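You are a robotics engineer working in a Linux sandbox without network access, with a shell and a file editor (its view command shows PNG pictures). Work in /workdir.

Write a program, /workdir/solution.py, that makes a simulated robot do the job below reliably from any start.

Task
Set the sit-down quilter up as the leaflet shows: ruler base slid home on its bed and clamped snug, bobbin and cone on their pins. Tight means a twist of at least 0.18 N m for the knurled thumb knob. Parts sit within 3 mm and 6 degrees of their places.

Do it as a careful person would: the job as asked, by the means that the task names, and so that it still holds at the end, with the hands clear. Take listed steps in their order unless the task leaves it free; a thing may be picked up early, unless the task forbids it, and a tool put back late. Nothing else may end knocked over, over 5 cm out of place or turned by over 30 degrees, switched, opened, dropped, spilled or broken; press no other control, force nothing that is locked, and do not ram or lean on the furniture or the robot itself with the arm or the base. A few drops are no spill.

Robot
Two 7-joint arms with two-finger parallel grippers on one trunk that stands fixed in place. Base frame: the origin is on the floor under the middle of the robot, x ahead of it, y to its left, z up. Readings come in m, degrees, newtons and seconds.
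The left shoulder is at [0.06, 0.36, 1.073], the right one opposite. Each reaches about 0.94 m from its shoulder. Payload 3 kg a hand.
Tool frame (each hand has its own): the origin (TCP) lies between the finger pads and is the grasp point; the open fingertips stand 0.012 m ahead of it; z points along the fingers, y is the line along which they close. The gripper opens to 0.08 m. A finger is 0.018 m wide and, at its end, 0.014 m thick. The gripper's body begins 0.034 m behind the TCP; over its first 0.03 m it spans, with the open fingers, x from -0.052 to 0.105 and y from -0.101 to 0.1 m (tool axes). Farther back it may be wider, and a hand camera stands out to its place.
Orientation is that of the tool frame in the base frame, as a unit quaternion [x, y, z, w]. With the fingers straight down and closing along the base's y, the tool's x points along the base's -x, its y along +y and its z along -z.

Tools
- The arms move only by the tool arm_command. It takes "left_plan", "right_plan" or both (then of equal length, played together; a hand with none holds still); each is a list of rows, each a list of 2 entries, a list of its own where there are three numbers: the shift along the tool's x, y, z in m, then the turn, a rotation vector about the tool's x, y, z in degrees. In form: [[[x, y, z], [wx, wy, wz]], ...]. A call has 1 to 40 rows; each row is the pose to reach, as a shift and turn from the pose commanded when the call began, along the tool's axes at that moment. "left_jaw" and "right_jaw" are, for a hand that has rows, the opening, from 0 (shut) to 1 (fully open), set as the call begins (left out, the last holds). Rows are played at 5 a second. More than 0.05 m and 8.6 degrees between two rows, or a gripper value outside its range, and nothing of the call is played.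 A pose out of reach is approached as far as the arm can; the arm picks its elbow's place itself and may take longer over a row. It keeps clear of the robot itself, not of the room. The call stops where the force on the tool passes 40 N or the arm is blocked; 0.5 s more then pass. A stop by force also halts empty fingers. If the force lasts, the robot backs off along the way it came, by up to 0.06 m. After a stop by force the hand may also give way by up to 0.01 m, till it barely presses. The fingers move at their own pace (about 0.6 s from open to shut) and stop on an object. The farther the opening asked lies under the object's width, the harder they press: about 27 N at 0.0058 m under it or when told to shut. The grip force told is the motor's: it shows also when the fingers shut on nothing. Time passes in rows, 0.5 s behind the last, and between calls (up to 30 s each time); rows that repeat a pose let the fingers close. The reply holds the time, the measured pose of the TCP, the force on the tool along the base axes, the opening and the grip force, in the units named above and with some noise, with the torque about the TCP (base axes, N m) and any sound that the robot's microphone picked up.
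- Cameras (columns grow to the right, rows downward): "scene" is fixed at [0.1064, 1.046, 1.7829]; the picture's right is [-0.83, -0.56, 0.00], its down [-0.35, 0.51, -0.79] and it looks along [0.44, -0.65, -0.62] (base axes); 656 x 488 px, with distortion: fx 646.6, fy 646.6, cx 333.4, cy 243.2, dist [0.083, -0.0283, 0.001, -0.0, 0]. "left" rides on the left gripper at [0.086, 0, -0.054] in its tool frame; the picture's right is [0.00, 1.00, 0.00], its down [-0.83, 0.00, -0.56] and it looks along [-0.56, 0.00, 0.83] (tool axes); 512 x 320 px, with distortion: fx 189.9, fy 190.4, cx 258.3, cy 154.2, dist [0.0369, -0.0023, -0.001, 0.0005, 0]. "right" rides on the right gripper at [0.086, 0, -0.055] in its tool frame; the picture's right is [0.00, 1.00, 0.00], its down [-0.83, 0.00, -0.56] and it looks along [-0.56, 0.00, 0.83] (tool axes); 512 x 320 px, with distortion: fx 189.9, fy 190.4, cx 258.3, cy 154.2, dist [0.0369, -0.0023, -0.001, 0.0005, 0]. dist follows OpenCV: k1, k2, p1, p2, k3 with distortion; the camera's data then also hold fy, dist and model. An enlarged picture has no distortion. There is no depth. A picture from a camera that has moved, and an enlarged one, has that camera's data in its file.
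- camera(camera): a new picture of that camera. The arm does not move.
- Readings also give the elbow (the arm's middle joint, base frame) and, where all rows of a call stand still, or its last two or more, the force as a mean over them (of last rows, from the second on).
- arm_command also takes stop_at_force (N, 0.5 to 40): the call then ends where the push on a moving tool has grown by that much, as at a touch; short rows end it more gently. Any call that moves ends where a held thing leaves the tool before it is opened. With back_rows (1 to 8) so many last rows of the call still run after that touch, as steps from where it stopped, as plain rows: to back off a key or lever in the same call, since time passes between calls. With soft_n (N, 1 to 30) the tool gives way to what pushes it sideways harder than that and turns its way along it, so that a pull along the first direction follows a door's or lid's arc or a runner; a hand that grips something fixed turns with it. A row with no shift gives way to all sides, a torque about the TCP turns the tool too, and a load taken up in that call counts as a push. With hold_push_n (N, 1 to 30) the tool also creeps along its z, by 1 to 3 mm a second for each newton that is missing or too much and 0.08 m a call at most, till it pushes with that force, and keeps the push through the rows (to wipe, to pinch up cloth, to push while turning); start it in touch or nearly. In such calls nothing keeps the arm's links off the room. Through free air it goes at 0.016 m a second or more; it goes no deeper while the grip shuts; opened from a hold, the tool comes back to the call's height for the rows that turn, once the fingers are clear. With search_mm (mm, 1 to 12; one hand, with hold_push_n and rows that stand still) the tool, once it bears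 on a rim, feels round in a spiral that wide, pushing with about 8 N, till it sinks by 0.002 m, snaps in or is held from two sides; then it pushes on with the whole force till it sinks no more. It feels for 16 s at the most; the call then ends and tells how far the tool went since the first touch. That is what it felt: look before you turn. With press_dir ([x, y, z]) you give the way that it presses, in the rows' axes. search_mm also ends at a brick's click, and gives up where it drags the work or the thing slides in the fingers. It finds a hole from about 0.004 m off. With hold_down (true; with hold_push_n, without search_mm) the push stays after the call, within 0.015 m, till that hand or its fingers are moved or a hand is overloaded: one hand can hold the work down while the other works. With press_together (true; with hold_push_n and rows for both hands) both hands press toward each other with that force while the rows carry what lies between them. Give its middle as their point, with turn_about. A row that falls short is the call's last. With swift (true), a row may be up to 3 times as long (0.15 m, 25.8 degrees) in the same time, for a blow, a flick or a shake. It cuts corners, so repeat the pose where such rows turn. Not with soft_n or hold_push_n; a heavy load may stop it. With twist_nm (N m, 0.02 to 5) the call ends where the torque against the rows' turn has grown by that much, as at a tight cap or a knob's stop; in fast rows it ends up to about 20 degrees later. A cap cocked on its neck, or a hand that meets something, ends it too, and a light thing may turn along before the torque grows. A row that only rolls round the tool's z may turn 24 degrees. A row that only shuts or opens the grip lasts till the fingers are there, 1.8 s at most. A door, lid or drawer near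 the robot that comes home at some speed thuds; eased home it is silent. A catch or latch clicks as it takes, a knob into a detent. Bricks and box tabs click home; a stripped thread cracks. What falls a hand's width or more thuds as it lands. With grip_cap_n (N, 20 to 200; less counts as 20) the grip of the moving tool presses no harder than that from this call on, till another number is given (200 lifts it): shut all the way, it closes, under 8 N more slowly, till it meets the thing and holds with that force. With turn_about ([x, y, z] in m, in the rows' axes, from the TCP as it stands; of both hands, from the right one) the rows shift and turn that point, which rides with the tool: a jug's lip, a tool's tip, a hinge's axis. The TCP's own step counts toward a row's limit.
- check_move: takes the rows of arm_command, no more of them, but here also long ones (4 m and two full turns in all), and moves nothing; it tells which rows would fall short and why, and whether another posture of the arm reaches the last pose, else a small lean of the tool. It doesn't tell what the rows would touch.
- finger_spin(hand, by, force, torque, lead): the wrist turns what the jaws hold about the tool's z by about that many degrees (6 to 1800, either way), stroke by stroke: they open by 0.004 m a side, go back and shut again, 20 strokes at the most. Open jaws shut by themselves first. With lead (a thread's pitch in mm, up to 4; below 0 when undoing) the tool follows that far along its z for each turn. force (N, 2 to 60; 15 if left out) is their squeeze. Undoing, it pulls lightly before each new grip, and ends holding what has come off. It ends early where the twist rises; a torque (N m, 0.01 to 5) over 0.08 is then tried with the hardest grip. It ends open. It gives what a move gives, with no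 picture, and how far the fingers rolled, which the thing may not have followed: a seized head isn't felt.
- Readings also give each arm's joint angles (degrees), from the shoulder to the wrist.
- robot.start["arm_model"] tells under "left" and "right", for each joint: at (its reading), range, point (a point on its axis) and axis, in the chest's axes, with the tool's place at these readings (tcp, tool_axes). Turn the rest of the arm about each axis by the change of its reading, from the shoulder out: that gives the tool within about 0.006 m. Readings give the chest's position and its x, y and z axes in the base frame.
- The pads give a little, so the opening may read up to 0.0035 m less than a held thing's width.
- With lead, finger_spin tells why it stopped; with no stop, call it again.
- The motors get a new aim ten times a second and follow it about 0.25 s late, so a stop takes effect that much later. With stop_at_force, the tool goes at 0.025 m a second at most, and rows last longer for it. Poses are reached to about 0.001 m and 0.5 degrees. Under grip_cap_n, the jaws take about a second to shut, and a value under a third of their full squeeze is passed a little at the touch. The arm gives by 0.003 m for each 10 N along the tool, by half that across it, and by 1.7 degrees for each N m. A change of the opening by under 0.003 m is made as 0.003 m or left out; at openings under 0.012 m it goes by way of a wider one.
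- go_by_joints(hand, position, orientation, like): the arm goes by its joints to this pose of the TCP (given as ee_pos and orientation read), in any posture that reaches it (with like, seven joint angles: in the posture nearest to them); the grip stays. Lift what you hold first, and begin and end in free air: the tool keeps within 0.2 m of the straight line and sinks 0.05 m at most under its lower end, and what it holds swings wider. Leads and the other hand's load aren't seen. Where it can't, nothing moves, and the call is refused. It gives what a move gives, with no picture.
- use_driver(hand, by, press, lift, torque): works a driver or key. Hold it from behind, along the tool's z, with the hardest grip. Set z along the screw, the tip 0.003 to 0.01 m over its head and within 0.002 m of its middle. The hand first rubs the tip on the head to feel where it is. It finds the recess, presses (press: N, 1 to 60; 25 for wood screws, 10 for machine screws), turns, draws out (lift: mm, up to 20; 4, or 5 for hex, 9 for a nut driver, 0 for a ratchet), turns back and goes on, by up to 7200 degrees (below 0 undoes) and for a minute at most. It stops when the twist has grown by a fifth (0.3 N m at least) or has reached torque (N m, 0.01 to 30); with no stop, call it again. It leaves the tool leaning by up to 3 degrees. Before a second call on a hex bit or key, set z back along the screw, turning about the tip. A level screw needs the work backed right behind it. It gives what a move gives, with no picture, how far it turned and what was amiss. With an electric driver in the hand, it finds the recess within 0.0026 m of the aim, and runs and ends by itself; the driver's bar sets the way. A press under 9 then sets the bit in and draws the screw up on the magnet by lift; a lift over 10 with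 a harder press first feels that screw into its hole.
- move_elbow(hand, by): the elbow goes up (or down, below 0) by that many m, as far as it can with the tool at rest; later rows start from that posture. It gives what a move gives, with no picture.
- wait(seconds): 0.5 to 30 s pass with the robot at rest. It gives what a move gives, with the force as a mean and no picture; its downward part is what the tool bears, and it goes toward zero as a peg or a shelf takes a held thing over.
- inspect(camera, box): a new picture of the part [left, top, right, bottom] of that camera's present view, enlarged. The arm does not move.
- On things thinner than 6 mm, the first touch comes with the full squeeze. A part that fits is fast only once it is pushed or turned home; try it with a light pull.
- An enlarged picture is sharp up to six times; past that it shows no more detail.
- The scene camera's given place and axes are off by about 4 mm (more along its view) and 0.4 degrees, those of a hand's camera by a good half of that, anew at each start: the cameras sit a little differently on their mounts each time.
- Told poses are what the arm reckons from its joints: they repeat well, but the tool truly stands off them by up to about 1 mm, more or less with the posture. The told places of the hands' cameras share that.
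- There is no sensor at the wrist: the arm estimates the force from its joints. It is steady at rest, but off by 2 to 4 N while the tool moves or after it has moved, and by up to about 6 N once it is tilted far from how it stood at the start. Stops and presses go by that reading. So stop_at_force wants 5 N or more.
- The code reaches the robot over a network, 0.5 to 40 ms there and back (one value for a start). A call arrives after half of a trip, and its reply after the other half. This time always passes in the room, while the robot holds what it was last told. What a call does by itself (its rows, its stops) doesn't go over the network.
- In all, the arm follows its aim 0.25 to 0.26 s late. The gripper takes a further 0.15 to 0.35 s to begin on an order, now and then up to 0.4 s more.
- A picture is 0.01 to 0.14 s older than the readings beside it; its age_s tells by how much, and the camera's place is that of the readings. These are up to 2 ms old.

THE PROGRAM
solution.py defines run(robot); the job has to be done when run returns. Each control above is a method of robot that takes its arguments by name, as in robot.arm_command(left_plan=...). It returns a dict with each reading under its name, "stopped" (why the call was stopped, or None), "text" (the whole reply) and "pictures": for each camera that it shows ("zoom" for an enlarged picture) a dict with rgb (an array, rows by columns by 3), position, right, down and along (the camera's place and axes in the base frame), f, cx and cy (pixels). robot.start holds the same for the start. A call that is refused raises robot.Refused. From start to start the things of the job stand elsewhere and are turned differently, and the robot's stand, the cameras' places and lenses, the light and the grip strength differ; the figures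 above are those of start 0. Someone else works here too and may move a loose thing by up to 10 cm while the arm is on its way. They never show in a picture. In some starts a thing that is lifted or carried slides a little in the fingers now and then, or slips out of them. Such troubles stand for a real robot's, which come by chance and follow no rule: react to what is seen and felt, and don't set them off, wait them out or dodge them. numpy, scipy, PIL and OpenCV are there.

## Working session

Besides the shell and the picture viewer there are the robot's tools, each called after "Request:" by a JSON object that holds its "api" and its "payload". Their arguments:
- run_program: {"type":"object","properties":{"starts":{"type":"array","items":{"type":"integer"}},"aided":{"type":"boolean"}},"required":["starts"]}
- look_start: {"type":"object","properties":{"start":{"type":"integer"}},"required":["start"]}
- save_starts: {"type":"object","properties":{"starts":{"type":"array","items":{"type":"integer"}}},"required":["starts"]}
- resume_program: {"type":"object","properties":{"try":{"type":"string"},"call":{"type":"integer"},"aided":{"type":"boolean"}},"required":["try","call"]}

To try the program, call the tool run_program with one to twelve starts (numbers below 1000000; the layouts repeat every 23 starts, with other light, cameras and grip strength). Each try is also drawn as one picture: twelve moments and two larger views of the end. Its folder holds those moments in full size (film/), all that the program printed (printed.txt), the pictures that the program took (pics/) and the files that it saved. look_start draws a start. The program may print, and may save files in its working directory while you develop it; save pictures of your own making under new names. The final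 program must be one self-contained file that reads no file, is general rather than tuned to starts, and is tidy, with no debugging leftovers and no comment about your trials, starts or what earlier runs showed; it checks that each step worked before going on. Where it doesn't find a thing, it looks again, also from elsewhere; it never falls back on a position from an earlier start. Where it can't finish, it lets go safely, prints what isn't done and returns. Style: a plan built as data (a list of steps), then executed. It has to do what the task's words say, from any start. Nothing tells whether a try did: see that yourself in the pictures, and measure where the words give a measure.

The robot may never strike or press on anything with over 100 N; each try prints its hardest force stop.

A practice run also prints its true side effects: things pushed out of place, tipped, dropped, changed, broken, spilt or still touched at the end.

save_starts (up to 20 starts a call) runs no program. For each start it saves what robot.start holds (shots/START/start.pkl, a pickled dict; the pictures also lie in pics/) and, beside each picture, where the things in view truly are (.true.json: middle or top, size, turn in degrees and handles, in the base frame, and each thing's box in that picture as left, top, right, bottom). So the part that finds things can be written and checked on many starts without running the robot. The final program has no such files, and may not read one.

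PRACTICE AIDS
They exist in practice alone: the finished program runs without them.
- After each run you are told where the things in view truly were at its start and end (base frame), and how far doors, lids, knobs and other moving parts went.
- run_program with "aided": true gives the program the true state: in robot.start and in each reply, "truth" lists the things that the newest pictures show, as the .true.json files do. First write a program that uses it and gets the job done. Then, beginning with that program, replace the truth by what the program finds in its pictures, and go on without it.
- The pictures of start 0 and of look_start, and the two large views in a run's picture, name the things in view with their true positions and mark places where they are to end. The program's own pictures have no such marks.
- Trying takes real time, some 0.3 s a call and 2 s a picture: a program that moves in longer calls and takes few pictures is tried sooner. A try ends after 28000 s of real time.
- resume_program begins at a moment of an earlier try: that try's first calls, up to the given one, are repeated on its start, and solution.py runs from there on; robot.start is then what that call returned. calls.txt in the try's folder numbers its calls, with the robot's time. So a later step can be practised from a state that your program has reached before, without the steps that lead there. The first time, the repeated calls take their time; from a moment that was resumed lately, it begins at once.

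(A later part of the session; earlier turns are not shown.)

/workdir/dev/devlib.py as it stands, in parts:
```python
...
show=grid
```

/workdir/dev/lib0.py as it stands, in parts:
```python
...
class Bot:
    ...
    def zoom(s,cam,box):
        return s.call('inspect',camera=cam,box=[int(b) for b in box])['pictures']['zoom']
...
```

```bash
cd /workdir/dev; cat f_find.py g_bench.py h_handle.py i_base.py
```

```text
# ---------------------------------------------------------------- finding things

def likely_spots(part, views, spots, hiders, count):
    """Where, on a grid (rows, columns, 3) of spots, the pictures show a patch of the part's tint and size."""
    tint, cell = part.features[0].tint, norm(spots[0, 0] - spots[0, 1])
    best = np.zeros(spots.shape[:2])
    for view in views:
        seen = view.shows(spots, hiders)
        if seen.any():
            strength = view.sample(tint or dark, 0.7, view.project(spots))
            patch, around = (ndimage.gaussian_filter(strength * seen, k * part.radius / cell)
                             / (ndimage.gaussian_filter(1.0 * seen, k * part.radius / cell) + 1e-6) for k in (0.4, 1.2))
            best = np.maximum(best, seen * (patch - np.maximum(around, np.median(strength[seen]))))
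    peaks = np.argwhere((best == ndimage.maximum_filter(best, int(1.5 * part.radius / cell))) & (best > 0.004))
    return [spots[tuple(peak)] for peak in sorted(peaks, key=lambda peak: -best[tuple(peak)])[:count]]


def sharpest(views, point, hiders, count=3):
    """The views that show a point best, one for each place of a camera."""
    chosen = []
    for view in sorted(views, key=lambda view: norm(view.eye - point) / view.f):
        if view.shows(point, hiders, 12) and all(norm(view.eye - other.eye) > 0.01 for other in chosen):
            chosen.append(view)
    return chosen[:count]


def evidence(features, pose, views, width, hiders=()):
    """How well (up to 1) the tints inside and outside of the outlines agree with the pose."""
    return scan(features, views, [pose], np.zeros((1, 3)), width, hiders)[0]


def match(part, views, spot, heights, hiders):
    """The part's best pose on a support near the spot, as (certainty, pose)."""
    views = sharpest(views, spot, hiders)
    spread, step = 0.5 * part.radius + 0.006, 0.0015 + 0.045 * part.radius
    found = [(0.0, None)]
    for height in heights if views else ():
        eye, z = views[0].eye, height + part.centre(part.rests[0])[2]
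        x, y, _ = eye + (spot - eye) * (z - eye[2]) / (spot[2] - eye[2])
        found.append(scan(part.features, views, [shift(x, y, height) @ rest for rest in part.rests],
                          grid((-spread, spread, step), (-spread, spread, step), (0, 0, 1)), 0.75 * step, hiders))
    score, pose = max(found, key=lambda candidate: candidate[0])
    if score < 0.2:
        return 0.0, None
    pose, share = fit(part.features, pose, views[:1], level(0.01, 0.0003, 6), 1.2 * step, hiders)
    pose = max([pose] + [pose @ twin for twin in part.twins],
               key=lambda pose: evidence(part.marks, pose, views[:1], 0.002, hiders))
    return share * min(evidence([feature], pose, views[:1], 0.6 * step, hiders) for feature in part.features), pose


# ---------------------------------------------------------------- the bench: what lies where

DOWN = aimed((0, 0, 0), -Z, -X)
SURE = 0.5
# Where a camera stands and what it looks at to search the table (the machine's frame).
VANTAGES = [((-0.27, 0.02, 0.36), (-0.13, 0.02, 0)), ((-0.27, -0.42, 0.36), (-0.1, -0.42, 0)),
            ((0.04, 0.16, 0.34), (0.07, -0.04, 0)), ((0.04, -0.54, 0.34), (0.07, -0.36, 0)),
            ((-0.2, 0.26, 0.38), (-0.05, 0.26, 0)), ((-0.27, -0.16, 0.2), (-0.05, -0.14, 0)),
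            ((0.11, -0.2, 0.47), (0.11, -0.18, 0))]


class Bench:
    """The two hands, the machine and the loose things as they were last seen."""

    def __init__(self, robot):
        self.room, readings = Room(), dict(robot.start)
        self.hands = self.left, self.right = [Hand(robot, side, self.room, readings) for side in ("left", "right")]
        self.left.other, self.right.other = self.right, self.left
        self.machine, self.table_front = None, None
        self.poses, self.views = {}, []

    def note(self, part, pose):
        self.poses[part] = pose
        self.room.things[part.name] = [block.at(pose) for block in part.blocks]

    def forget(self, part):
        self.room.things.pop(part.name, None)

    def hiders(self, *skip):
        return self.room.blocks(("table", "stand", "risers", "parts board") + skip)

    def on_machine(self, pose):
        return inv(self.machine) @ pose

    def nearest_hands(self, point):
        return sorted(self.hands, key=lambda hand: norm(hand.kin.shoulder[:3, 3] - point))

    def stand_by(self, hand):
        rest = moved(DOWN, (0.45, 0.52 * hand.kin.outward, 1.14))
        if apart(hand.pose, rest)[0] > 0.05:
            hand.travel([rest])

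    def face(self, hand, point, eyes):
        """Brings a hand's camera to the first of the places from where it can well look at the point."""
        options = []
        for rank, eye in enumerate(eyes):
            for roll in (0, 35, -35, 70, -70, 110, -110, 180):
                tool = aimed(eye, point - eye, np.cross(X + Z, point - eye)) @ turn(Z, roll) @ inv(NOMINAL_MOUNT)
                options.append(([tool], 0.05 * rank + abs(roll) / 900))
        value, path = hand.best_path(options, hand.gap, ample=0.04, with_other=True)
        if value > 0.2:
            hand.travel(path)
        return value > 0.2

    def find_machine(self):
        """Looks down on the table from both sides and finds the machine and the table's edge."""
        for x, middle in ((0.62, 0.03), (0.68, 0.2), (0.68, -0.15)):
            for hand in self.nearest_hands(vec(0, middle * 10, 1)):
                hand.travel([moved(DOWN, (x, middle + 0.25 * hand.kin.outward, 1.14))], WIDE_OPEN)
                if hand.mount is NOMINAL_MOUNT:
                    hand.calibrate()
            self.views = self.left.panorama() + self.right.panorama()
            rests = [on_plane(x + 0.18, middle + 0.12, TABLE, yaw) for yaw in range(-12, 13, 3)]
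            _, pose = scan([FOOT, NEEDLE_PLATE], self.views[::3], rests,
                           grid((-0.15, 0.15, 0.008), (-0.28, 0.25, 0.008), (0, 0, 1)), 0.006)
            pose, share = fit([FOOT, NEEDLE_PLATE, CONE_PIN], pose, self.views, level(0.02, 0, 4), 0.008)
            if share > 0.45:
                self.place_machine(pose)
                edge, _ = fit([TABLE_EDGE], pose, self.views, vec(0.02, 0, 0, 0, 0, 0), 0.012)
                self.table_front = TABLE_FRONT + self.on_machine(edge)[0, 3]
                self.room.table_front = edge[0, 3] + TABLE_FRONT
                return
        raise Trouble("the machine is not in sight")

    def place_machine(self, pose):
        self.machine = pose
        self.room.things["machine"] = [block.at(pose) for block in MACHINE_BLOCKS]
        self.room.things["pins"] = [block.at(pose) for block in PINS]
        self.room.things["table"] = [block.at(pose) for block in (TABLE_TOP, TABLE_FRAME)]
        self.room.things["furnishings"] = [block.at(pose) for block in (LEAFLET, *REGULATOR)]

    def match(self, part, views, spot):
        heights = [TABLE] if part in (BASE, BOARD) else self.room.supports(spot, (part.name, *(p.name for p in LOOSE)))
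        return match(part, views, spot, heights, self.hiders(part.name))

    def search(self, part, views, hand=None):
        """Notes the part where the views show it; a hand's camera, if given, enlarges each likely spot."""
        xs, ys = np.meshgrid(np.arange(-0.26, 0.17, 0.004), np.arange(-0.6, 0.44, 0.004))
        spots = apply(self.machine, np.stack([xs, ys, 0 * xs + 0.006 + part.centre(part.rests[0])[2]], -1))
        likely = likely_spots(part, views, spots, self.hiders(part.name), 5)
        if part is BASE:
            likely = list(spots[-35:60:-35, 12:-20:32].reshape(-1, 3))
        if part is KNOB and BOARD in self.poses:
            likely = [apply(self.poses[BOARD], (x, 0, 0.028)) for x in (-0.0685, 0.0685)] + likely
        for spot in ([part.centre(self.poses[part])] if part in self.poses else []) + likely:
            certainty, pose = self.match(part, views, spot)
            if hand and certainty < part.sure and part.radius < 0.05:
                certainty, pose = self.match(part, [hand.look(spot, 3 * part.radius)], spot)
            if certainty >= part.sure:
                self.note(part, pose)
                return True
        return False

    def find(self, part):
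        """Looks for a part from one vantage after another, those near its last place first."""
        self.forget(part)
        vantages = [apply(self.machine, pair) for pair in VANTAGES]
        if part in self.poses:
            vantages.sort(key=lambda pair: norm(pair[1] - self.poses[part][:3, 3]))
        for eye, point in vantages:
            eyes = [eye + offset for offset in (0 * X, 0.05 * Z, -0.05 * X, 0.1 * Z - 0.08 * X)]
            for hand in self.nearest_hands(eye):
                self.stand_by(hand.other)
                if self.face(hand, point, eyes):
                    if self.search(part, [hand.look(point, 1), hand.look(point, 0.15)], hand):
                        return
                    break
        raise Trouble(f"the {part.name} is not to be seen")

    def take_stock(self):
        """Finds the machine and every loose thing."""
        self.find_machine()
        missing = [part for part in (JAW, BOARD, BASE, CONE, WASHER, KNOB, BOBBIN) if not self.stock(part)]
        for part in missing:
            self.find(part)

    def stock(self, part):
        found = self.search(part, self.views)
        if found and part is BOARD:
            self.room.things["risers"] = [block.at(self.poses[BOARD]) for block in RISERS]
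        return found


# ---------------------------------------------------------------- taking and setting down

class Grip:
    """Where the tool stands in a part's frame, how wide the part is there and how little the grip is liked."""

    def __init__(self, pose, width, cost=0.0):
        self.pose, self.width, self.cost = pose, width, cost
        self.opening = min(max(width + 0.02, 0.036), WIDE_OPEN)


def from_above(width, tips, tilt, at=(0, 0), yaw=0, cost=0.0):
    """A grip whose fingertips go down to the given height; a positive tilt raises the camera."""
    tool = turn(Z, yaw) @ DOWN @ turn(Y, tilt)
    anchor = apply(tool, (-0.006 * np.sin(np.radians(2 * tilt)), 0, 0.012))
    lowest = apply(tool, [(x, 0, 0.012) for x in (-0.009, 0.009)])[:, 2].min()
    return Grip(moved(tool, (at[0] - anchor[0], at[1] - anchor[1], tips - lowest)), width, cost + abs(tilt) / 200)


TILTS = (0, 15, -15, 30, -28, 45, 60)
CARRY_GRIPS = {
    BOBBIN: [from_above(0.025, 0.0012, tilt) for tilt in TILTS],
    WASHER: [from_above(0.0218, 0.0008, tilt) for tilt in TILTS[:5]],
    KNOB: [from_above(0.0158, KNOB_HEAD + 0.008, tilt) for tilt in TILTS],
    CONE: [from_above(0.0216, 0.0885, tilt) for tilt in TILTS],
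    JAW: [from_above(0.052, 0.0012 - JAW_THICK, tilt, (0, y), yaw, abs(y) * 5)
          for tilt in TILTS[:6] for yaw in (90, -90) for y in (0, -0.02, 0.02)]}
PARKING_RIGHT = grid((-0.2, -0.02, 0.03), (-0.555, -0.46, 0.03), (0, 0, 1))
PARKING_LEFT = grid((-0.17, -0.08, 0.03), (0.2, 0.32, 0.04), (0, 0, 1))


class Handler(Bench):
    """Picks parts up, keeps track of how they sit in the fingers, and sets them down."""

    def pick_path(self, hand, part, grip):
        options = []
        for yaw in range(0, 360, 15) if part.turned else (0,):
            at = self.poses[part] @ turn(Z, yaw) @ grip.pose
            lifted = moved(at, 0.02 * Z)
            options.append(([at @ shift(z=-0.075), at, lifted, lifted @ shift(z=-0.05)], 0))
        floor = apply(self.poses[part], part.corners)[:, 2].min() + 0.006
        return hand.best_path(options, grip.opening, (part.name, "risers"), floor)

    def choose(self, part, grips, onward, hands=None):
        """The hand, grip and path that suit both the taking and what comes after it."""
        best = 0.0, None
        for hand in hands or self.nearest_hands(self.poses[part][:3, 3]):
            for grip in sorted(grips, key=lambda grip: grip.cost):
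                if best[0] > 0.8 - grip.cost:
                    break
                value, path = self.pick_path(hand, part, grip)
                if value - grip.cost > best[0]:
                    value = min(value, onward(hand, grip)) - grip.cost
                    best = max(best, (value, (hand, grip, path)), key=lambda choice: choice[0])
        return best

    def close_in(self, hand, part, grip):
        """Approaches a part while watching it; tells whether it still lies where it was seen."""
        views = []
        for back in (0.075, 0.03):
            pose = self.poses[part]
            hand.go(pose @ grip.pose @ shift(z=-back), step=0.02)
            views.append(hand.look(part.centre(pose), 1.3 * part.radius + 0.012))
            pose, share = fit(part.features, pose, views, level(0.006, 0.001, 0 if part.turned else 4), 0.006,
                              self.hiders(part.name))
            certainty = evidence(part.features, pose, views[-1:], 0.0015, self.hiders(part.name))
            print("  close", part.name, round(share, 2), round(certainty, 2), pose[:3, 3] - self.poses[part][:3, 3])
            if share < 0.35 or certainty < 0.35:
                return False
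            self.note(part, pose)
        return True

    def look_again(self, hand, part):
        self.forget(part)
        if not self.search(part, [hand.look(part.centre(self.poses[part]), part.radius + 0.11)], hand):
            self.find(part)

    def take(self, part, grips, onward, hands=None, then=None):
        """Picks a part up and returns the hand that holds it."""
        for _ in range(4):
            value, choice = self.choose(part, grips, onward, hands)
            if not choice:
                raise Trouble(f"no hand can get at the {part.name}")
            hand, grip, path = choice
            print("take", part.name, hand.side, round(value, 2), path[1][:3, 2], path[1][:3, 0])
            self.note(part, path[1] @ inv(grip.pose))
            self.stand_by(hand.other)
            hand.travel(path + (then(grip) if then else []), grip.opening)
            if self.close_in(hand, part, grip) and self.grasp(hand, part, grip):
                lifted = moved(hand.aim, 0.02 * Z)
                hand.go(lifted, step=0.007)
                hand.go(lifted @ shift(z=-0.05), step=0.02)
                self.check_hold(hand)
                return hand
            hand.go(path[0], opening=grip.opening)
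            self.look_again(hand, part)
        raise Trouble(f"the {part.name} could not be gripped")

    def grasp(self, hand, part, grip):
        goal = self.poses[part] @ grip.pose
        if hand.slide(goal, step=0.008, stop_at_force=12):
            return False
        hand.settle(goal)
        hand.fingers(0)
        if not -0.004 < hand.gap - grip.width < 0.0015:
            hand.fingers(grip.opening)
            return False
        seat = inv(hand.pose) @ self.poses[part]
        hand.part, hand.width, hand.seat = part, hand.gap, moved(seat, Y * (inv(grip.pose)[1, 3] - seat[1, 3]))
        self.forget(part)
        return True

    def check_hold(self, hand):
        """Looks at how the part sits between the fingers and takes note of any slip."""
        part, pose = hand.part, hand.load
        if hand.gap < hand.width - 0.004:
            raise Trouble(f"the {part.name} has left the fingers")
        if part is BASE:
            return
        view = hand.look(part.centre(pose), 1.3 * part.radius + 0.008)
        features, tool = part.features + part.marks, hand.pose
        kept, share = fit(features, pose, [view], vec(0.0002, 0.0002, 0.0002, 0.2, 0.2, 0.2), 0.001, about=tool)
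        slid, slid_share = fit(features, pose, [view], vec(0.002, 0.0003, 0.002, 0.5, 4, 0.5), 0.005, about=tool)
        print("  hold", part.name, *[(round(s, 2), np.round(apply(inv(tool), part.centre(p)) - part.centre(hand.seat), 4),
                                      np.round(rotation_to(hand.seat, inv(tool) @ p) @ hand.seat[:3, :3].T, 1))
                                     for s, p in ((share, kept), (slid_share, slid))])
        hand.seat = inv(tool) @ (slid if slid_share > share + 0.15 else kept)

    def put_path(self, hand, part, grip, pose, rise=0.03, skip=()):
        """The best way down to where a part is to stand, and away from there."""
        options = []
        for yaw in range(0, 360, 15):
            at = shift(*pose[:3, 3]) @ turn(Z, yaw) @ frame(pose[:3, :3]) @ grip.pose
            options.append(([moved(at, rise * Z), at, at @ shift(z=-0.06)], 0))
        return hand.best_path(options, grip.opening, (part.name, *skip), pose[2, 3] + 0.002)

    def free_spot(self, part, spots):
        """The part's pose at the spot that is clearest of other things."""
        points = apply(self.machine, spots)
        room = self.room.clearance(points[:, None] + 0.01 * Z, part.radius, (part.name, "table"))
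        return shift(*points[np.argmax(np.minimum(room, 0.06))]) @ part.rests[0]

    def release(self, hand, opening, back=0.06):
        """Opens the fingers, draws the hand back and notes where the part was left."""
        part, pose = hand.part, hand.load
        hand.fingers(opening)
        hand.part = None
        self.note(part, pose)
        hand.go(hand.aim @ shift(z=-back), step=0.015)

    def put_down(self, hand, pose, rise=0.03):
        """Stands the held part on the table."""
        part, grip = hand.part, Grip(inv(hand.seat), hand.width)
        value, path = self.put_path(hand, part, grip, pose, rise)
        if value <= 0:
            raise Trouble(f"the {part.name} cannot be set down")
        hand.travel(path)
        pose = path[1] @ hand.seat
        self.check_hold(hand)
        goal = pose @ inv(hand.seat)
        hand.go(moved(goal, 0.008 * Z), step=0.015)
        hand.slide(moved(goal, -0.0006 * Z), step=0.003, stop_at_force=8)
        self.release(hand, grip.opening)

    def park(self, part, spots):
        """Moves a part out of the way."""
        pose = self.free_spot(part, spots)
        hand = self.take(part, CARRY_GRIPS[part], lambda hand, grip: self.put_path(hand, part, grip, pose)[0])
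        self.put_down(hand, pose)


# ---------------------------------------------------------------- the ruler base

ROD_GRIPS = [Grip(aimed((0.005, -0.0476, STUD[2]), Z, side * X), 0.027) for side in (-1, 1)]
EDGE_GRIP = Grip(shift(-0.057, -0.028, PLATE / 2) @ turn(Z, 10) @ aimed((0, 0, 0), X, -Y), PLATE)
HOME = -0.0346


class BaseFitter(Handler):
    """Turns the ruler base over and slides it on to the bed."""

    def on_bed(self, y, x=0.0, z=0.0):
        return self.machine @ shift(x, y, BED_TOP + z)

    def edge_path(self, base):
        at = base @ EDGE_GRIP.pose
        return [at @ shift(z=-0.05), at, moved(at, 0.05 * Z)]

    def bring_to_edge(self):
        """Lays the upturned base over the table's edge, where its plate can be gripped."""
        hand = self.left
        places = [self.machine @ on_plane(self.table_front - 0.021, 0.22, PLATE, yaw) @ turn(X, 180)
                  @ shift(*-EDGE_GRIP.pose[:2, 3]) for yaw in (50, 55, 60)]
        place = max(places, key=lambda place: min(hand.posture_for(self.edge_path(place))[0], 0.8))

        def carry(grip):
            return [moved(self.poses[BASE] @ grip.pose, 0.05 * Z), moved(place @ grip.pose, 0.05 * Z), place @ grip.pose,
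                    moved(place @ grip.pose, 0.15 * Z)]

        self.take(BASE, ROD_GRIPS, lambda hand, grip: hand.posture_for(carry(grip))[0], [hand], carry)
        goal = place @ inv(hand.seat)
        hand.go(moved(goal, 0.05 * Z), step=0.02, degrees=5)
        hand.go(moved(goal, 0.012 * Z), step=0.015)
        hand.slide(moved(goal, -0.001 * Z), step=0.004, stop_at_force=10)
        self.release(hand, 0.05, 0.15)
        self.look_again(hand, BASE)

    def take_by_edge(self):
        hand = self.left
        path = self.edge_path(self.poses[BASE])
        hand.travel(path, EDGE_GRIP.opening)
        if not self.grasp(hand, BASE, EDGE_GRIP):
            hand.go(path[0])
            raise Trouble("the ruler base's edge could not be gripped")
        hand.go(path[2], step=0.008)

    def turn_over(self):
        """Rolls the base over while it hangs from the fingers, so that its weight cannot twist it in them."""
        hand = self.left
        start, home = (self.on_bed(y, 0, 0.003) @ inv(hand.seat) for y in (0.155, HOME))
        hanging = self.machine @ on_plane(-0.08, 0.24, 0.22, 70) @ aimed((0, 0, 0), X, Y) @ turn(X, 72)
        halfway = self.machine @ on_plane(-0.08, 0.19, BED_TOP + 0.006, 45) @ frame(EDGE_GRIP.pose[:3, :3])
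        for joints in hand.postures_along([hanging, hanging @ turn(Z, 90), hanging @ turn(Z, 180), halfway, start],
                                          [start, home]):
            hand.hop(joints)
        self.check_hold(hand)

    def sight_plate(self, base):
        """The right hand's look at plate and needle plate; gives the base's pose and renews the machine's."""
        hand = self.right
        middle = apply(self.machine, (0, -0.02, BED_TOP))
        views = [hand.look(apply(base, (0.01, -0.04, 0)), 0.13), hand.look(middle, 0.06)]
        hiders = [block.at(self.left.pose) for block in self.left.finger_blocks() + [CAMERA]] + self.hiders(BASE.name)
        machine, seen = fit([NEEDLE_PLATE, BED_STRIP], self.machine, views, level(0.004, 0.0005, 0.5), 0.005,
                            [block.at(base) for block in PLATE_BLOCKS], )
        base, share = fit([PLATE_TOP], base, views, level(0.006, 0.001, 4, 0.5), 0.008, hiders)
        print("  sight", round(seen, 2), round(share, 2), (inv(self.machine) @ machine)[:3, 3], rotation_to(self.machine, machine))
        return machine, base
```

View /workdir/start0/pics/000_scene.png

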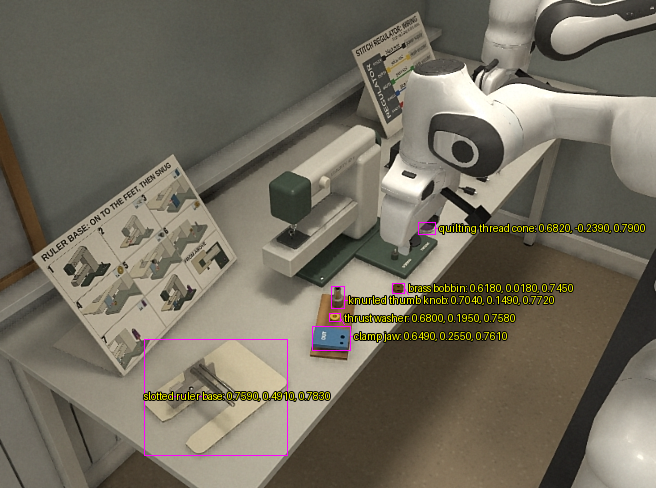

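```bash
cd /workdir; ls; ls runs; ls pics | head -50; cat dev/tr.sh dev/last.sh dev/devlib.py dev/g.py; bash dev/tr.sh runs/015_start0 | tail -30
```

```text
__pycache__
dev
pics
runs
shots
solution.py
start0
001_start0
003_start0
004_start0
005_start0
006_start0
007_start0
007_start1
007_start10
007_start11
007_start2
007_start3
007_start4
007_start5
007_start6
007_start7
007_start8
007_start9
008_start0
009_start0
010_start0
011_start0
012_start0
013_start0
014_start0
015_start0
a.png
b.png
c.png
m0.png
m1.png
#!/bin/bash
# tr.sh [dir] : trace without the plain moves
d=${1:-$(ls -d /workdir/runs/*_start* | tail -1)}; grep -v '^\[' $d/trace.txt | cut -c1-${W:-220}; grep -E 'STOP|REFUSED' $d/trace.txt | cut -c1-260
#!/bin/bash
# last.sh [n pics] [cols] : montage of the last n zooms of the newest run
cd /workdir/dev; python3 - "$@" <<'P'
import sys,glob,devlib as D,os
a=sys.argv[1:]; n=int(a[0]) if a else 6; cols=int(a[1]) if len(a)>1 else 3
d=a[2] if len(a)>2 else sorted(glob.glob('/workdir/runs/*_start*'))[-1]
L=D.readlog(d); z=[(i,r['pictures']['zoom']['rgb']) for i,(nm,k,r) in enumerate(L) if nm=='inspect'][-n:]
import cv2
z=[(i,p if p.shape[1]==512 else cv2.resize(p,(430,320),interpolation=cv2.INTER_AREA)) for i,p in z]
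print(d,[i for i,_ in z]); D.show([p for _,p in z],cols)
P
import pickle,glob,numpy as np
def readlog(d):
    if isinstance(d,int): d=sorted(glob.glob('/workdir/runs/%03d_*'%d))[0]
    out=[]
    with open(d+'/log.pkl','rb') as f:
        while True:
            try: out.append(pickle.load(f))
            except EOFError: return out
def grid(ims,cols,name='a'):
    from PIL import Image
    h=max(i.shape[0] for i in ims); w=max(i.shape[1] for i in ims)
    M=np.zeros((h*((len(ims)+cols-1)//cols),w*cols,3),np.uint8)
    for k,i in enumerate(ims): M[h*(k//cols):h*(k//cols)+i.shape[0],w*(k%cols):w*(k%cols)+i.shape[1]]=i if i.ndim==3 else i[...,None]
    Image.fromarray(M).save('/workdir/pics/%s.png'%name)
np.set_printoptions(precision=4,suppress=True,linewidth=160)
import cv2
def draw(G,view,features,pose,hiders=(),k=1,im=None):
    im=cv2.resize(view.rgb.astype(np.uint8),None,fx=k,fy=k,interpolation=cv2.INTER_CUBIC) if im is None else im
    for f in features:
        p,n=G['visible_edges'](f,pose,view,4,hiders)
        for u in (view.project(G['apply'](pose,p))+0.5)*k-0.5:
            im[int(round(u[1])),int(round(u[0]))]=(255,0,0)
            if k>1: im[int(round(u[1]))+1,int(round(u[0]))]=(255,0,0)
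    return im
def toolpose(G,r,h): return G['frame'](G['Rotation'].from_quat(r[h+'_orientation']).as_matrix(),r[h+'_ee_pos'])

show=grid
import os,sys,glob,json
exec(''.join(open(f).read() for f in sorted(glob.glob('/workdir/dev/[a-z]_*.py'))))
import devlib as D, lib0
from scipy.optimize import least_squares
G=globals()
DM=shift(0.00063,-0.00029,0.00205)@turn(vec(0.16,0.322,-0.048),1)
def V4(run,i,dm=DM):
    f=glob.glob('/workdir/runs/%03d_start0/pics/%03d_*.png'%(run,i))[0][:-4]
    p=lib0.load(f); return View(p,camera_pose(p)@dm)
def VL(L,i,dm=DM):
    p=L[i][2]['pictures']['zoom']; return View(p,camera_pose(p)@dm)
def tri(obs):
    M=np.zeros((3,3)); b=np.zeros(3)
    for v,u in obs:
        d=unit(v.rays(u)); Q=np.eye(3)-np.outer(d,d); M+=Q; b+=Q@v.eye
    return np.linalg.solve(M,b)
def wire(view,solids,pose,im=None,k=1,col=(255,0,0)):
    im=cv2.resize(view.rgb.astype(np.uint8),None,fx=k,fy=k,interpolation=cv2.INTER_CUBIC) if im is None else im
    for s in solids:
        u=np.clip((view.project(apply(pose,s))+.5)*k-.5,-3000,3000)
        for ring in u: cv2.polylines(im,[np.round(ring*8).astype(np.int32)],True,col,1,cv2.LINE_AA,3)
        if len(s[0])<=8:
            for a,b in zip(*u): cv2.line(im,tuple(np.round(a*8).astype(int)),tuple(np.round(b*8).astype(int)),col,1,cv2.LINE_AA,3)
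    return im
from scipy.spatial import cKDTree
def bundle(make,p0,views,reaches=(8,5,3,2.5,2.5),fixed=(),sig=3):
    names=[k for k in p0 if k not in fixed]; p=dict(p0)
    for reach in reaches:
        obs=[]
        F,pose=make(p)
        for vi,v in enumerate(views):
            for fi,f in enumerate(F):
                pts,n=visible_edges(f,pose,v,4,())
                if len(pts)<3: continue
                u=v.project(apply(pose,pts)); e,c=find_edges(v,f.tint,u,n,reach); obs.append((vi,fi,u,n,e,c))
        def off(q):
            F,pose=make(q); out=[]
            for vi,fi,u,n,e,c in obs:
                pts,m=F[fi].edges(pose,views[vi],1); w=views[vi].project(apply(pose,pts))
                j=cKDTree(np.c_[w,m*10]).query(np.c_[u,n*10])[1]; out.append(np.sum((w[j]-u)*m[j],1))
            return np.concatenate(out)
        o0=off(p); J=np.array([np.clip((off({**p,k:p[k]+0.1})-o0)/0.1,-15,15) for k in names]).T
        e=np.concatenate([o[4] for o in obs]); c=np.concatenate([o[5] for o in obs]); d=np.zeros(len(names))
        for tol in (1,.5,.3,.25,.25):
            w=c/(1+((e-J@d)/(tol*reach))**2)**2/reach**2
            H=J.T*w@J+np.eye(len(names))/sig**2
            d=np.linalg.solve(H,J.T@(w*e)-np.array([p[k]-p0[k] for k in names])/sig**2)
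        for k,x in zip(names,d): p[k]+=x
    print('share',np.mean(c*(abs(e-J@d)<1.3)).round(2),' '.join(f'{k}={p[k]:.2f}±{s:.2f}' for k,s in zip(names,np.sqrt(np.diag(inv(H))))))
    return p
def along_x(s): return s[...,[2,0,1]]
def along_y(s): return s[...,[1,2,0]]
def mm(*a): return np.array(a,float)/1000
def dots(views,F,pose,cols=3,k=1,name='a',hiders=()):
    ims=[]
    for v in views:
        im=cv2.resize(v.rgb.astype(np.uint8),None,fx=k,fy=k,interpolation=cv2.INTER_CUBIC)
        for f in F:
            p,n=visible_edges(f,pose,v,5/k,hiders)
            for u in (v.project(apply(pose,p))+.5)*k-.5: cv2.circle(im,tuple(np.round(u*8).astype(int)),6,(255,0,0),-1,cv2.LINE_AA,3)
        ims.append(im)
    D.show(ims,cols,name)
import pickle,types
def fake(s):
    S=pickle.load(open('/workdir/dev/survey.pkl','rb'))[s]
    rb=types.SimpleNamespace(start=pickle.load(open(f'/workdir/shots/{s}/start.pkl','rb')))
    room=Room(); rd=dict(rb.start); L=Hand(rb,'left',room,rd); R=Hand(rb,'right',room,rd); L.other=R; R.other=L
    M=on_plane(*S['M'][:2,3],TABLE,yaw_of(S['M']))
    room.things['table']=[b.at(M) for b in (TABLE_TOP,TABLE_FRAME,LEAFLET,*REGULATOR)]
    room.things['machine']=[b.at(M) for b in MACHINE_BLOCKS+PINS]
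    return S,M,room,L,R
M [0.83   0.2057 0.74  ] -0.02825487214193884 -0.2651995943282798 {'clamp jaw': array([-0.1753,  0.0468,  0.01  ]), 'parts board': array([-0.1526, -0.0061, -0.    ]), 'ruler base': array([-0.0859,  0.2602,  0.006 ]), 'co
take knob right 0.83 [ 0.1829  0.1832 -0.9659] [0.6825 0.6835 0.2588]
  close knob 0.62 0.9 [-0.0015  0.0018 -0.0001]
  close knob 0.71 0.78 [-0.0001 -0.     -0.0006]
  hold knob (np.float32(0.87), array([-0.0002, -0.    , -0.0003]), array([ 0., -0., -0.])) (np.float32(0.91), array([-0.0001, -0.    , -0.0006]), array([-0. , -0.3, -0. ]))
       ['heard: thud, thud', 'stopped (right hand): the held thing left the tool; the commanded pose is now the measured one']
Traceback (most recent call last):
  File "solution.py", line 1469, in run
    try: _run(_Log(robot))
         ~~~~^^^^^^^^^^^^^
  File "solution.py", line 1433, in run
    J.park(KNOB,PARKING_RIGHT)
    ~~~~~~^^^^^^^^^^^^^^^^^^^^
  File "solution.py", line 1337, in park
    self.put_down(hand, pose)
    ~~~~~~~~~~~~~^^^^^^^^^^^^
  File "solution.py", line 1325, in put_down
    hand.travel(path)
    ~~~~~~~~~~~^^^^^^
  File "solution.py", line 983, in travel
    self.swing(posture)
    ~~~~~~~~~~^^^^^^^^^
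  File "solution.py", line 948, in swing
    self.hop(joints)
    ~~~~~~~~^^^^^^^^
  File "solution.py", line 941, in hop
    raise Trouble(f"the {self.side} arm was stopped on its way ({stopped})")
<run_path>.Trouble: the right arm was stopped on its way (stopped (right hand): the held thing left the tool; the commanded pose is now the measured one)
[33] go_ r0 t43 [0.6691,-0.1922,0.9647] F[-0.1,-2.0,-0.7] M[-0.02,-0.04,0.01] g0.0/20.7 q[-28,22,44,119,-20,30,-175]  STOP stopped (right hand): the held thing left the tool; the commanded pose is now the measured one
```

```bash
cd /workdir; ls runs/001_start0 runs/001_start0/pics runs/003_start0/pics runs/015_start0 runs/015_start0/film; cat runs/015_start0/printed.txt; sed -n 1,80p runs/015_start0/trace.txt | cut -c1-230
```

```text
runs/001_start0:
calls.txt
film
film.png
pics
printed.txt
solution.py

runs/001_start0/pics:
000_left.json
000_left.png
000_right.json
000_right.png
000_scene.json
000_scene.png
001_zoom.json
001_zoom.png
002_zoom.json
002_zoom.png
003_zoom.json
003_zoom.png
004_zoom.json
004_zoom.png
005_zoom.json
005_zoom.png
006_zoom.json
006_zoom.png
007_zoom.json
007_zoom.png
008_zoom.json
008_zoom.png
009_zoom.json
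009_zoom.png
010_zoom.json
010_zoom.png

runs/003_start0/pics:
000_left.json
000_left.png
000_right.json
000_right.png
000_scene.json
000_scene.png
002_left.json
002_left.png
003_zoom.json
003_zoom.png
004_zoom.json
004_zoom.png
005_zoom.json
005_zoom.png
006_zoom.json
006_zoom.png
007_zoom.json
007_zoom.png
008_zoom.json
008_zoom.png
009_zoom.json
009_zoom.png
010_zoom.json
010_zoom.png
011_zoom.json
011_zoom.png

runs/015_start0:
calls.txt
film
film.png
log.pkl
pics
printed.txt
solution.py
trace.txt

runs/015_start0/film:
00_0s.png
01_15s.png
02_15s.png
03_20s.png
04_20s.png
05_26s.png
06_26s.png
07_33s.png
08_33s.png
09_38s.png
10_38s.png
11_43s.png
cpu 11 <run_path>.Trouble: the right arm was stopped on its way (stopped (right hand): the held thing left the tool; the commanded pose is now the measured one)
[1] arm l8 t2 [0.62,0.2799,1.1399] F[0.32,-0.01,-1.05] M[0.07,0.01,0.23] g0.0801/0.0 q[3,1,6,107,0,72,8] {'left_jaw': 1.0} 
[4] arm r6 t4 [0.6203,-0.2207,1.1401] F[0.61,-0.38,-1.05] M[-0.15,0.03,0.13] g0.0801/0.1 q[13,3,1,105,0,72,14] {'right_jaw': 1.0} 
M [0.83   0.2057 0.74  ] -0.02825487214193884 -0.2651995943282798 {'clamp jaw': array([-0.1753,  0.0468,  0.01  ]), 'parts board': array([-0.1526, -0.0061, -0.    ]), 'ruler base': array([-0.0859,  0.2602,  0.006 ]), 'cone': array
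take knob right 0.83 [ 0.1829  0.1832 -0.9659] [0.6825 0.6835 0.2588]
[13] go_ l0 t15 [0.4516,0.5191,1.1402] F[-0.2,0.4,-0.5] M[0.02,0.03,0.2] g0.0801/0.1 q[-12,-25,-9,134,-4,71,-19]  
[14] arm l3 t17 [0.4498,0.5203,1.1402] F[-0.03,0.5,-0.5] M[-0.09,0.13,0.2] g0.0801/0.1 q[-12,-25,-9,134,-4,71,-19]  
[15] go_ r0 t19 [0.6498,-0.1593,1.085] F[0.9,-1.1,-2.3] M[0.1,0.21,0.12] g0.0801/0.2 q[15,12,5,101,-7,66,-22]  
[16] go_ r0 t20 [0.666,-0.0904,1.0291] F[1.4,0.8,-0.7] M[-0.17,-0.04,0.15] g0.0801/0.1 q[13,21,15,98,-15,60,-58]  
[17] go_ r0 t22 [0.6678,-0.0158,0.9755] F[1.6,0.1,-1.0] M[-0.15,0.09,0.0] g0.0801/0.2 q[13,30,22,94,-22,53,-93]  
[18] go_ r0 t23 [0.6555,0.0596,0.929] F[1.8,-0.5,-0.8] M[-0.09,0.25,0.0] g0.0801/0.0 q[12,39,29,91,-30,46,-129]  
[19] go_ r0 t25 [0.6316,0.1334,0.8924] F[1.3,0.4,0.0] M[-0.08,0.16,0.1] g0.0801/0.0 q[12,49,36,87,-38,41,-164]  
[20] go_ r0 t26 [0.6914,0.1332,0.8632] F[1.0,0.0,-1.2] M[-0.05,0.17,0.12] g0.0801/0.1 q[15,60,34,70,-37,46,-170]  
[21] arm r3 t28 [0.6915,0.1328,0.8627] F[0.31,-0.36,-0.75] M[0.01,0.15,0.08] g0.0361/0.1 q[15,60,34,70,-37,45,-171] {'right_jaw': 0.45} 
[22] arm r3 t29 [0.6915,0.1328,0.8627] F[0.18,-0.27,-0.67] M[0.03,0.14,0.09] g0.0361/0.1 q[15,60,34,70,-37,45,-171]  
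  close knob 0.62 0.9 [-0.0015  0.0018 -0.0001]
[24] arm r5 t30 [0.6989,0.1429,0.8189] F[1.62,-0.47,-0.68] M[0.07,0.15,0.01] g0.0361/0.0 q[18,66,33,64,-38,44,-171]  
  close knob 0.71 0.78 [-0.0001 -0.     -0.0006]
[26] arm r6 t33 [0.7036,0.1487,0.7894] F[1.22,-0.94,-0.61] M[0.0,0.0,0.07] g0.0361/0.1 q[20,72,32,58,-38,44,-172] {'stop_at_force': 12} 
[27] arm r6 t35 [0.7036,0.1487,0.7894] F[1.29,-1.06,-0.74] M[0.0,0.04,0.04] g0.0147/26.9 q[20,72,32,58,-38,44,-172] {'right_jaw': 0.0} 
[28] arm r5 t36 [0.7036,0.1487,0.8093] F[0.47,-0.39,-2.41] M[0.04,0.02,0.17] g0.0147/27.0 q[19,69,32,59,-38,45,-172]  
[29] arm r5 t38 [0.6948,0.1395,0.8576] F[1.14,-0.01,-1.84] M[-0.08,0.24,0.17] g0.0147/27.0 q[16,61,34,68,-37,46,-171]  
  hold knob (np.float32(0.87), array([-0.0002, -0.    , -0.0003]), array([ 0., -0., -0.])) (np.float32(0.91), array([-0.0001, -0.    , -0.0006]), array([-0. , -0.3, -0. ]))
[31] go_ r0 t40 [0.6348,0.1391,0.8879] F[1.0,1.0,-1.7] M[-0.16,0.24,0.01] g0.0147/26.8 q[13,50,36,85,-38,41,-164]  
[32] go_ r0 t41 [0.6814,-0.0706,0.952] F[1.7,0.6,-1.0] M[-0.27,0.2,-0.04] g0.0147/27.4 q[-13,31,40,107,-26,34,-171]  
[33] go_ r0 t43 [0.6691,-0.1922,0.9647] F[-0.1,-2.0,-0.7] M[-0.02,-0.04,0.01] g0.0/20.7 q[-28,22,44,119,-20,30,-175]  STOP stopped (right hand): the held thing left the tool; the commanded pose is now the measured one
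       ['heard: thud, thud', 'stopped (right hand): the held thing left the tool; the commanded pose is now the measured one']
Traceback (most recent call last):
  File "solution.py", line 1469, in run
    try: _run(_Log(robot))
         ~~~~^^^^^^^^^^^^^
  File "solution.py", line 1433, in run
    J.park(KNOB,PARKING_RIGHT)
    ~~~~~~^^^^^^^^^^^^^^^^^^^^
  File "solution.py", line 1337, in park
    self.put_down(hand, pose)
    ~~~~~~~~~~~~~^^^^^^^^^^^^
  File "solution.py", line 1325, in put_down
    hand.travel(path)
    ~~~~~~~~~~~^^^^^^
  File "solution.py", line 983, in travel
    self.swing(posture)
    ~~~~~~~~~~^^^^^^^^^
  File "solution.py", line 948, in swing
    self.hop(joints)
    ~~~~~~~~^^^^^^^^
  File "solution.py", line 941, in hop
    raise Trouble(f"the {self.side} arm was stopped on its way ({stopped})")
<run_path>.Trouble: the right arm was stopped on its way (stopped (right hand): the held thing left the tool; the commanded pose is now the measured one)
```

```bash
cd /workdir; python3 -c "
from PIL import Image
import glob
for f in sorted(glob.glob('runs/003_start0/pics/*zoom.png')): print(f, Image.open(f).size)
"; cat runs/003_start0/solution.py | head -60; for d in 013 014; do echo $d; grep -n 'go_ r0\|hold' runs/${d}_start0/trace.txt | cut -c1-200 | head -24; done
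```

```text
runs/003_start0/pics/003_zoom.png (512, 320)
runs/003_start0/pics/004_zoom.png (512, 320)
runs/003_start0/pics/005_zoom.png (512, 320)
runs/003_start0/pics/006_zoom.png (512, 320)
runs/003_start0/pics/007_zoom.png (512, 320)
runs/003_start0/pics/008_zoom.png (512, 320)
runs/003_start0/pics/009_zoom.png (512, 320)
runs/003_start0/pics/010_zoom.png (512, 320)
runs/003_start0/pics/011_zoom.png (512, 320)
import numpy as np, pickle, cv2
from scipy.spatial.transform import Rotation as Rot, Slerp
A=np.array
def unit(v): v=np.asarray(v,float); return v/np.linalg.norm(v)
def T(R=np.eye(3),p=(0,0,0)):
    M=np.eye(4); M[:3,:3]=R; M[:3,3]=p; return M
def rv(v): return Rot.from_rotvec(np.asarray(v,float),degrees=True).as_matrix()
def axes(z,x):
    z=unit(z); x=np.asarray(x,float); x=unit(x-z*(x@z)); return np.c_[x,np.cross(z,x),z]
CAM=T(np.c_[[0,1,0],[-0.8269,0,-0.5624],[-0.5624,0,0.8269]],[0.086,0,-0.054])
class Bot:
    def __init__(s,robot):
        s.r=robot; s.last=robot.start; s.n=0
    def call(s,name,**k):
        r=getattr(s.r,name)(**k); s.n+=1
        if 'left_ee_pos' in r: s.last=r
        return r
    def pose(s,h):
        return T(Rot.from_quat(s.last[h+'_orientation']).as_matrix(),s.last[h+'_ee_pos'])
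    def rows(s,h,goals,step=0.04,turn=8):
        P0=s.pose(h); cur=P0; rows=[]
        for G in goals:
            d=G[:3,3]-cur[:3,3]; w=Rot.from_matrix(cur[:3,:3].T@G[:3,:3]).as_rotvec(degrees=True)
            n=int(max(1,np.ceil(np.linalg.norm(d)/step),np.ceil(np.linalg.norm(w)/turn)))
            for i in range(1,n+1):
                M=np.linalg.inv(P0)@T(cur[:3,:3]@rv(w*i/n),cur[:3,3]+d*i/n)
                rows.append([M[:3,3].tolist(),Rot.from_matrix(M[:3,:3]).as_rotvec(degrees=True).tolist()])
            cur=G
        return rows
    def move(s,h,*goals,step=0.04,turn=8,jaw=None,**k):
        if jaw is not None: k[h+'_jaw']=jaw
        for G in goals:
            while True:
                rows=s.rows(h,[G],step,turn)
                r=s.call('arm_command',**{h+'_plan':rows[:40]},**k)
                if len(rows)<=40 or r['stopped']: break
            s.say(h,G)
        return r
    def say(s,h,G=None):
        r=s.last; P=s.pose(h)
        e='' if G is None else 'err %s %.1f'%(np.round((P[:3,3]-G[:3,3])*1000,1),np.degrees(Rot.from_matrix(P[:3,:3].T@G[:3,:3]).magnitude()))
        print(s.n,h,r['t'],r[h+'_ee_pos'],e,'F',r[h+'_force'],'M',r[h+'_wrist_torque'],'gap',r[h+'_finger_gap'],r[h+'_grasp_force'],'q',r[h+'_joint angles'],'STOP '+str(r['stopped']) if r['stopped'] else '')
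    def joints(s,h,G,like=None):
        k={} if like is None else {'like':list(like)}
        r=s.call('go_by_joints',hand=h,position=G[:3,3].tolist(),orientation=Rot.from_matrix(G[:3,:3]).as_quat().tolist(),**k); s.say(h,G); return r
    def zoom(s,cam,box):
        return s.call('inspect',camera=cam,box=[int(b) for b in box])['pictures']['zoom']
    def pic(s,cam):
        return s.call('camera',camera=cam)['pictures'][cam]
def campose(eye,at,down):
    z=unit(A(at,float)-eye); y=unit(A(down,float)-z*(z@A(down,float)))
    return T(np.c_[np.cross(y,z),y,z],eye)@np.linalg.inv(CAM)
def ray(p,u,v):
    x=(u-p['cx'])/p['f']; y=(v-p['cy'])/p.get('fy',p['f'])
    if 'dist' in p:
        x,y=cv2.undistortPoints(A([[[x,y]]],float),np.eye(3),A(p['dist'],float))[0,0]
    return unit(x*A(p['right'])+y*A(p['down'])+A(p['along']))
def onz(p,u,v,z):
    d=ray(p,u,v); o=A(p['position']); return o+d*(z-o[2])/d[2]
def proj(p,X):
013
6:[14] go_ r0 t16 [0.6351,-0.1073,1.0459] F[0.8,-0.7,-1.2] M[0.11,0.09,-0.01] g0.0801/0.1 q[18,18,8,98,-8,70,-22]  
7:[15] go_ r0 t18 [0.6137,0.0074,0.9448] F[1.2,-0.5,-0.6] M[0.11,0.03,0.01] g0.0801/0.1 q[22,33,17,90,-16,66,-59]  
8:[16] go_ r0 t19 [0.5564,0.1129,0.8473] F[0.7,-0.5,-0.4] M[0.04,0.0,0.03] g0.0801/0.0 q[24,48,26,84,-25,64,-95]  
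9:[17] go_ r0 t21 [0.4766,0.2008,0.7614] F[0.8,-1.3,-1.7] M[0.29,-0.05,0.02] g0.0801/0.1 q[28,62,34,76,-33,60,-132]  
10:[18] go_ r0 t22 [0.6923,0.1329,0.8631] F[0.9,-0.5,0.0] M[0.14,0.21,0.13] g0.0801/0.1 q[15,60,34,70,-37,45,-171]  
21:  hold knob (np.float32(0.82), array([-0.0001, -0.    , -0.0002]), array([ 0., -0., -0.])) (np.float32(0.92), array([-0.0001, -0.    , -0.0003]), array([ 0. , -0.4,  0. ]))
22:[30] go_ r0 t37 [0.5936,0.2074,1.0014] F[1.1,-1.0,-1.4] M[0.17,0.27,0.11] g0.0147/27.0 q[17,38,33,95,-27,20,-177]  
23:[31] go_ r0 t39 [0.8335,-0.0079,1.3576] F[2.2,0.5,-1.2] M[-0.33,0.48,0.27] g0.0147/27.2 q[1,36,33,66,-28,5,-178]  
24:[32] go_ r0 t40 [0.7561,-0.3349,1.6916] F[2.9,-1.5,-2.3] M[-0.36,0.14,0.46] g0.0147/26.9 q[-12,35,30,36,-26,-11,-181]  
25:[33] go_ r0 t42 [0.9558,-0.3875,1.2667] F[2.4,-0.7,-1.6] M[-0.18,0.26,0.18] g0.0147/27.2 q[-4,46,-2,55,-39,-1,-169]  
26:[34] go_ r0 t43 [0.9217,-0.3646,1.0151] F[2.3,-0.1,-1.3] M[-0.18,0.4,0.05] g0.0147/27.1 q[-7,47,8,76,-34,12,-162]  
27:[35] go_ r0 t45 [0.779,-0.2889,0.8124] F[1.8,0.6,-1.8] M[-0.04,0.17,-0.03] g0.0147/26.9 q[-12,47,18,96,-31,26,-154]  
29:  hold knob (np.float32(0.8), array([-0.0001,  0.0001, -0.0002]), array([-0., -0., -0.])) (np.float32(0.9), array([-0.0003,  0.0001, -0.0003]), array([-0.1, -0.4, -0. ]))
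35:[42] go_ r0 t54 [0.7231,-0.3943,0.9386] F[1.6,0.2,-1.8] M[-0.14,0.16,-0.02] g0.0356/0.1 q[-19,25,18,109,-21,38,-122]  
36:[43] go_ r0 t55 [0.6471,-0.472,1.0249] F[1.4,0.3,-1.0] M[0.1,0.18,0.03] g0.0356/0.1 q[-21,8,12,117,-12,49,-91]  
37:[44] go_ r0 t57 [0.5504,-0.5145,1.0935] F[2.5,-0.2,-1.0] M[-0.06,0.13,-0.01] g0.0356/0.0 q[-24,-8,8,125,-4,60,-58]  
38:[45] go_ r0 t58 [0.4502,-0.5204,1.1399] F[0.9,-0.4,-1.2] M[0.0,0.08,0.03] g0.0356/0.0 q[-34,-25,10,134,4,71,-26]  
64:[80] go_ r0 t120 [0.5484,-0.5091,1.0699] F[0.2,0.2,-1.4] M[-0.01,-0.18,0.01] g0.0356/0.1 q[-33,-6,17,126,-4,60,-58]  
65:[81] go_ r0 t122 [0.6392,-0.4575,0.9945] F[-0.1,0.1,-0.2] M[-0.18,-0.06,0.07] g0.0356/0.1 q[-38,12,30,118,-11,49,-92]  
66:[82] go_ r0 t123 [0.715,-0.3806,0.9444] F[-0.1,-0.3,-0.4] M[-0.05,-0.07,0.09] g0.0356/0.0 q[-44,30,44,110,-19,38,-123]  
67:[83] go_ r0 t124 [0.7809,-0.3132,0.9443] F[0.7,0.0,-0.2] M[-0.05,-0.01,0.19] g0.0356/0.1 q[-49,49,57,102,-29,28,-154]  
68:[84] go_ r0 t126 [0.8402,-0.3034,0.9875] F[0.5,-1.0,-0.6] M[-0.08,0.21,0.28] g0.0356/0.0 q[-52,68,68,95,-37,17,-187]  
70:[88] go_ r0 t129 [0.8181,-0.7357,1.0585] F[3.9,0.7,-1.0] M[-0.29,0.2,0.13] g0.0356/0.0 q[-73,78,69,78,-64,-7,-183]  
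71:[89] go_ r0 t130 [0.8618,-0.6099,1.0384] F[3.2,-1.2,-0.8] M[-0.22,0.24,0.16] g0.0356/0.0 q[-64,68,63,82,-53,5,-150]  
014
6:[14] go_ r0 t15 [0.6344,-0.108,1.0447] F[1.2,0.1,-1.0] M[-0.14,0.08,0.05] g0.0801/0.1 q[18,18,8,98,-8,69,-22]  
7:[15] go_ r0 t17 [0.6135,0.0071,0.9445] F[0.1,-0.7,-0.8] M[-0.03,0.11,-0.14] g0.0801/0.1 q[22,33,16,91,-16,66,-59]  
8:[16] go_ r0 t18 [0.5573,0.1121,0.8477] F[0.2,-0.2,-1.6] M[-0.03,0.07,0.05] g0.0801/0.0 q[24,48,27,84,-25,63,-95]  
9:[17] go_ r0 t20 [0.4759,0.2,0.7611] F[-0.4,-0.4,-1.5] M[-0.05,-0.13,0.04] g0.0801/0.1 q[28,62,34,77,-33,60,-132]  
10:[18] go_ r0 t22 [0.6921,0.1332,0.8629] F[1.9,0.1,-1.0] M[-0.1,0.22,0.04] g0.0801/0.1 q[15,60,34,70,-36,45,-171]  
24:  hold knob (np.float32(0.66), array([-0.0002,  0.0001, -0.0003]), array([-0., -0., -0.])) (np.float32(0.9), array([-0.0005,  0.    , -0.0004]), array([ 0. , -0.4, -0. ]))
25:[33] go_ r0 t40 [0.5947,0.2076,0.9995] F[1.4,0.2,-2.0] M[-0.11,0.15,0.14] g0.0147/26.8 q[18,38,32,95,-27,20,-177]  
26:[34] go_ r0 t42 [0.8344,-0.0065,1.3571] F[2.9,-0.1,-1.3] M[-0.01,0.56,0.2] g0.0147/27.1 q[2,37,32,66,-28,5,-178]  
27:[35] go_ r0 t43 [0.757,-0.3329,1.6913] F[2.5,-1.3,-1.0] M[-0.38,0.33,0.26] g0.0147/26.9 q[-12,35,29,35,-24,-10,-181]  
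28:[36] go_ r0 t45 [0.9553,-0.3832,1.2684] F[3.7,-0.9,-2.0] M[-0.35,0.28,0.23] g0.0147/27.1 q[-4,47,-3,55,-38,-2,-169]  
29:[37] go_ r0 t46 [0.9232,-0.3624,1.0166] F[2.7,-0.7,-1.7] M[-0.16,0.36,0.1] g0.0147/27.4 q[-7,47,8,75,-34,12,-163]  
30:[38] go_ r0 t48 [0.7799,-0.2886,0.8117] F[1.5,0.3,-1.4] M[-0.24,0.21,0.07] g0.0147/27.2 q[-11,47,18,96,-31,26,-154]  
32:  hold knob (np.float32(0.86), array([0.0001, 0.0001, 0.0001]), array([-0.,  0., -0.])) (np.float32(0.89), array([0.0001, 0.0002, 0.0001]), array([-0.1,  0.1, -0. ]))
```

View /workdir/runs/003_start0/pics/003_zoom.png

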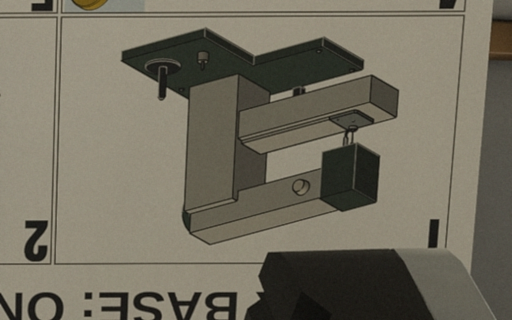

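```bash
cd /workdir/dev; python3 -c "
import devlib as D, numpy as np, glob
from PIL import Image
ims=[np.array(Image.open(f).convert('RGB'))[::-1,::-1] for f in sorted(glob.glob('../runs/003_start0/pics/*zoom.png'))[1:]]
ims=[np.clip(i*1.6,0,255).astype(np.uint8) for i in ims]
D.show(ims,3)
"
```

```text
(no output)
```

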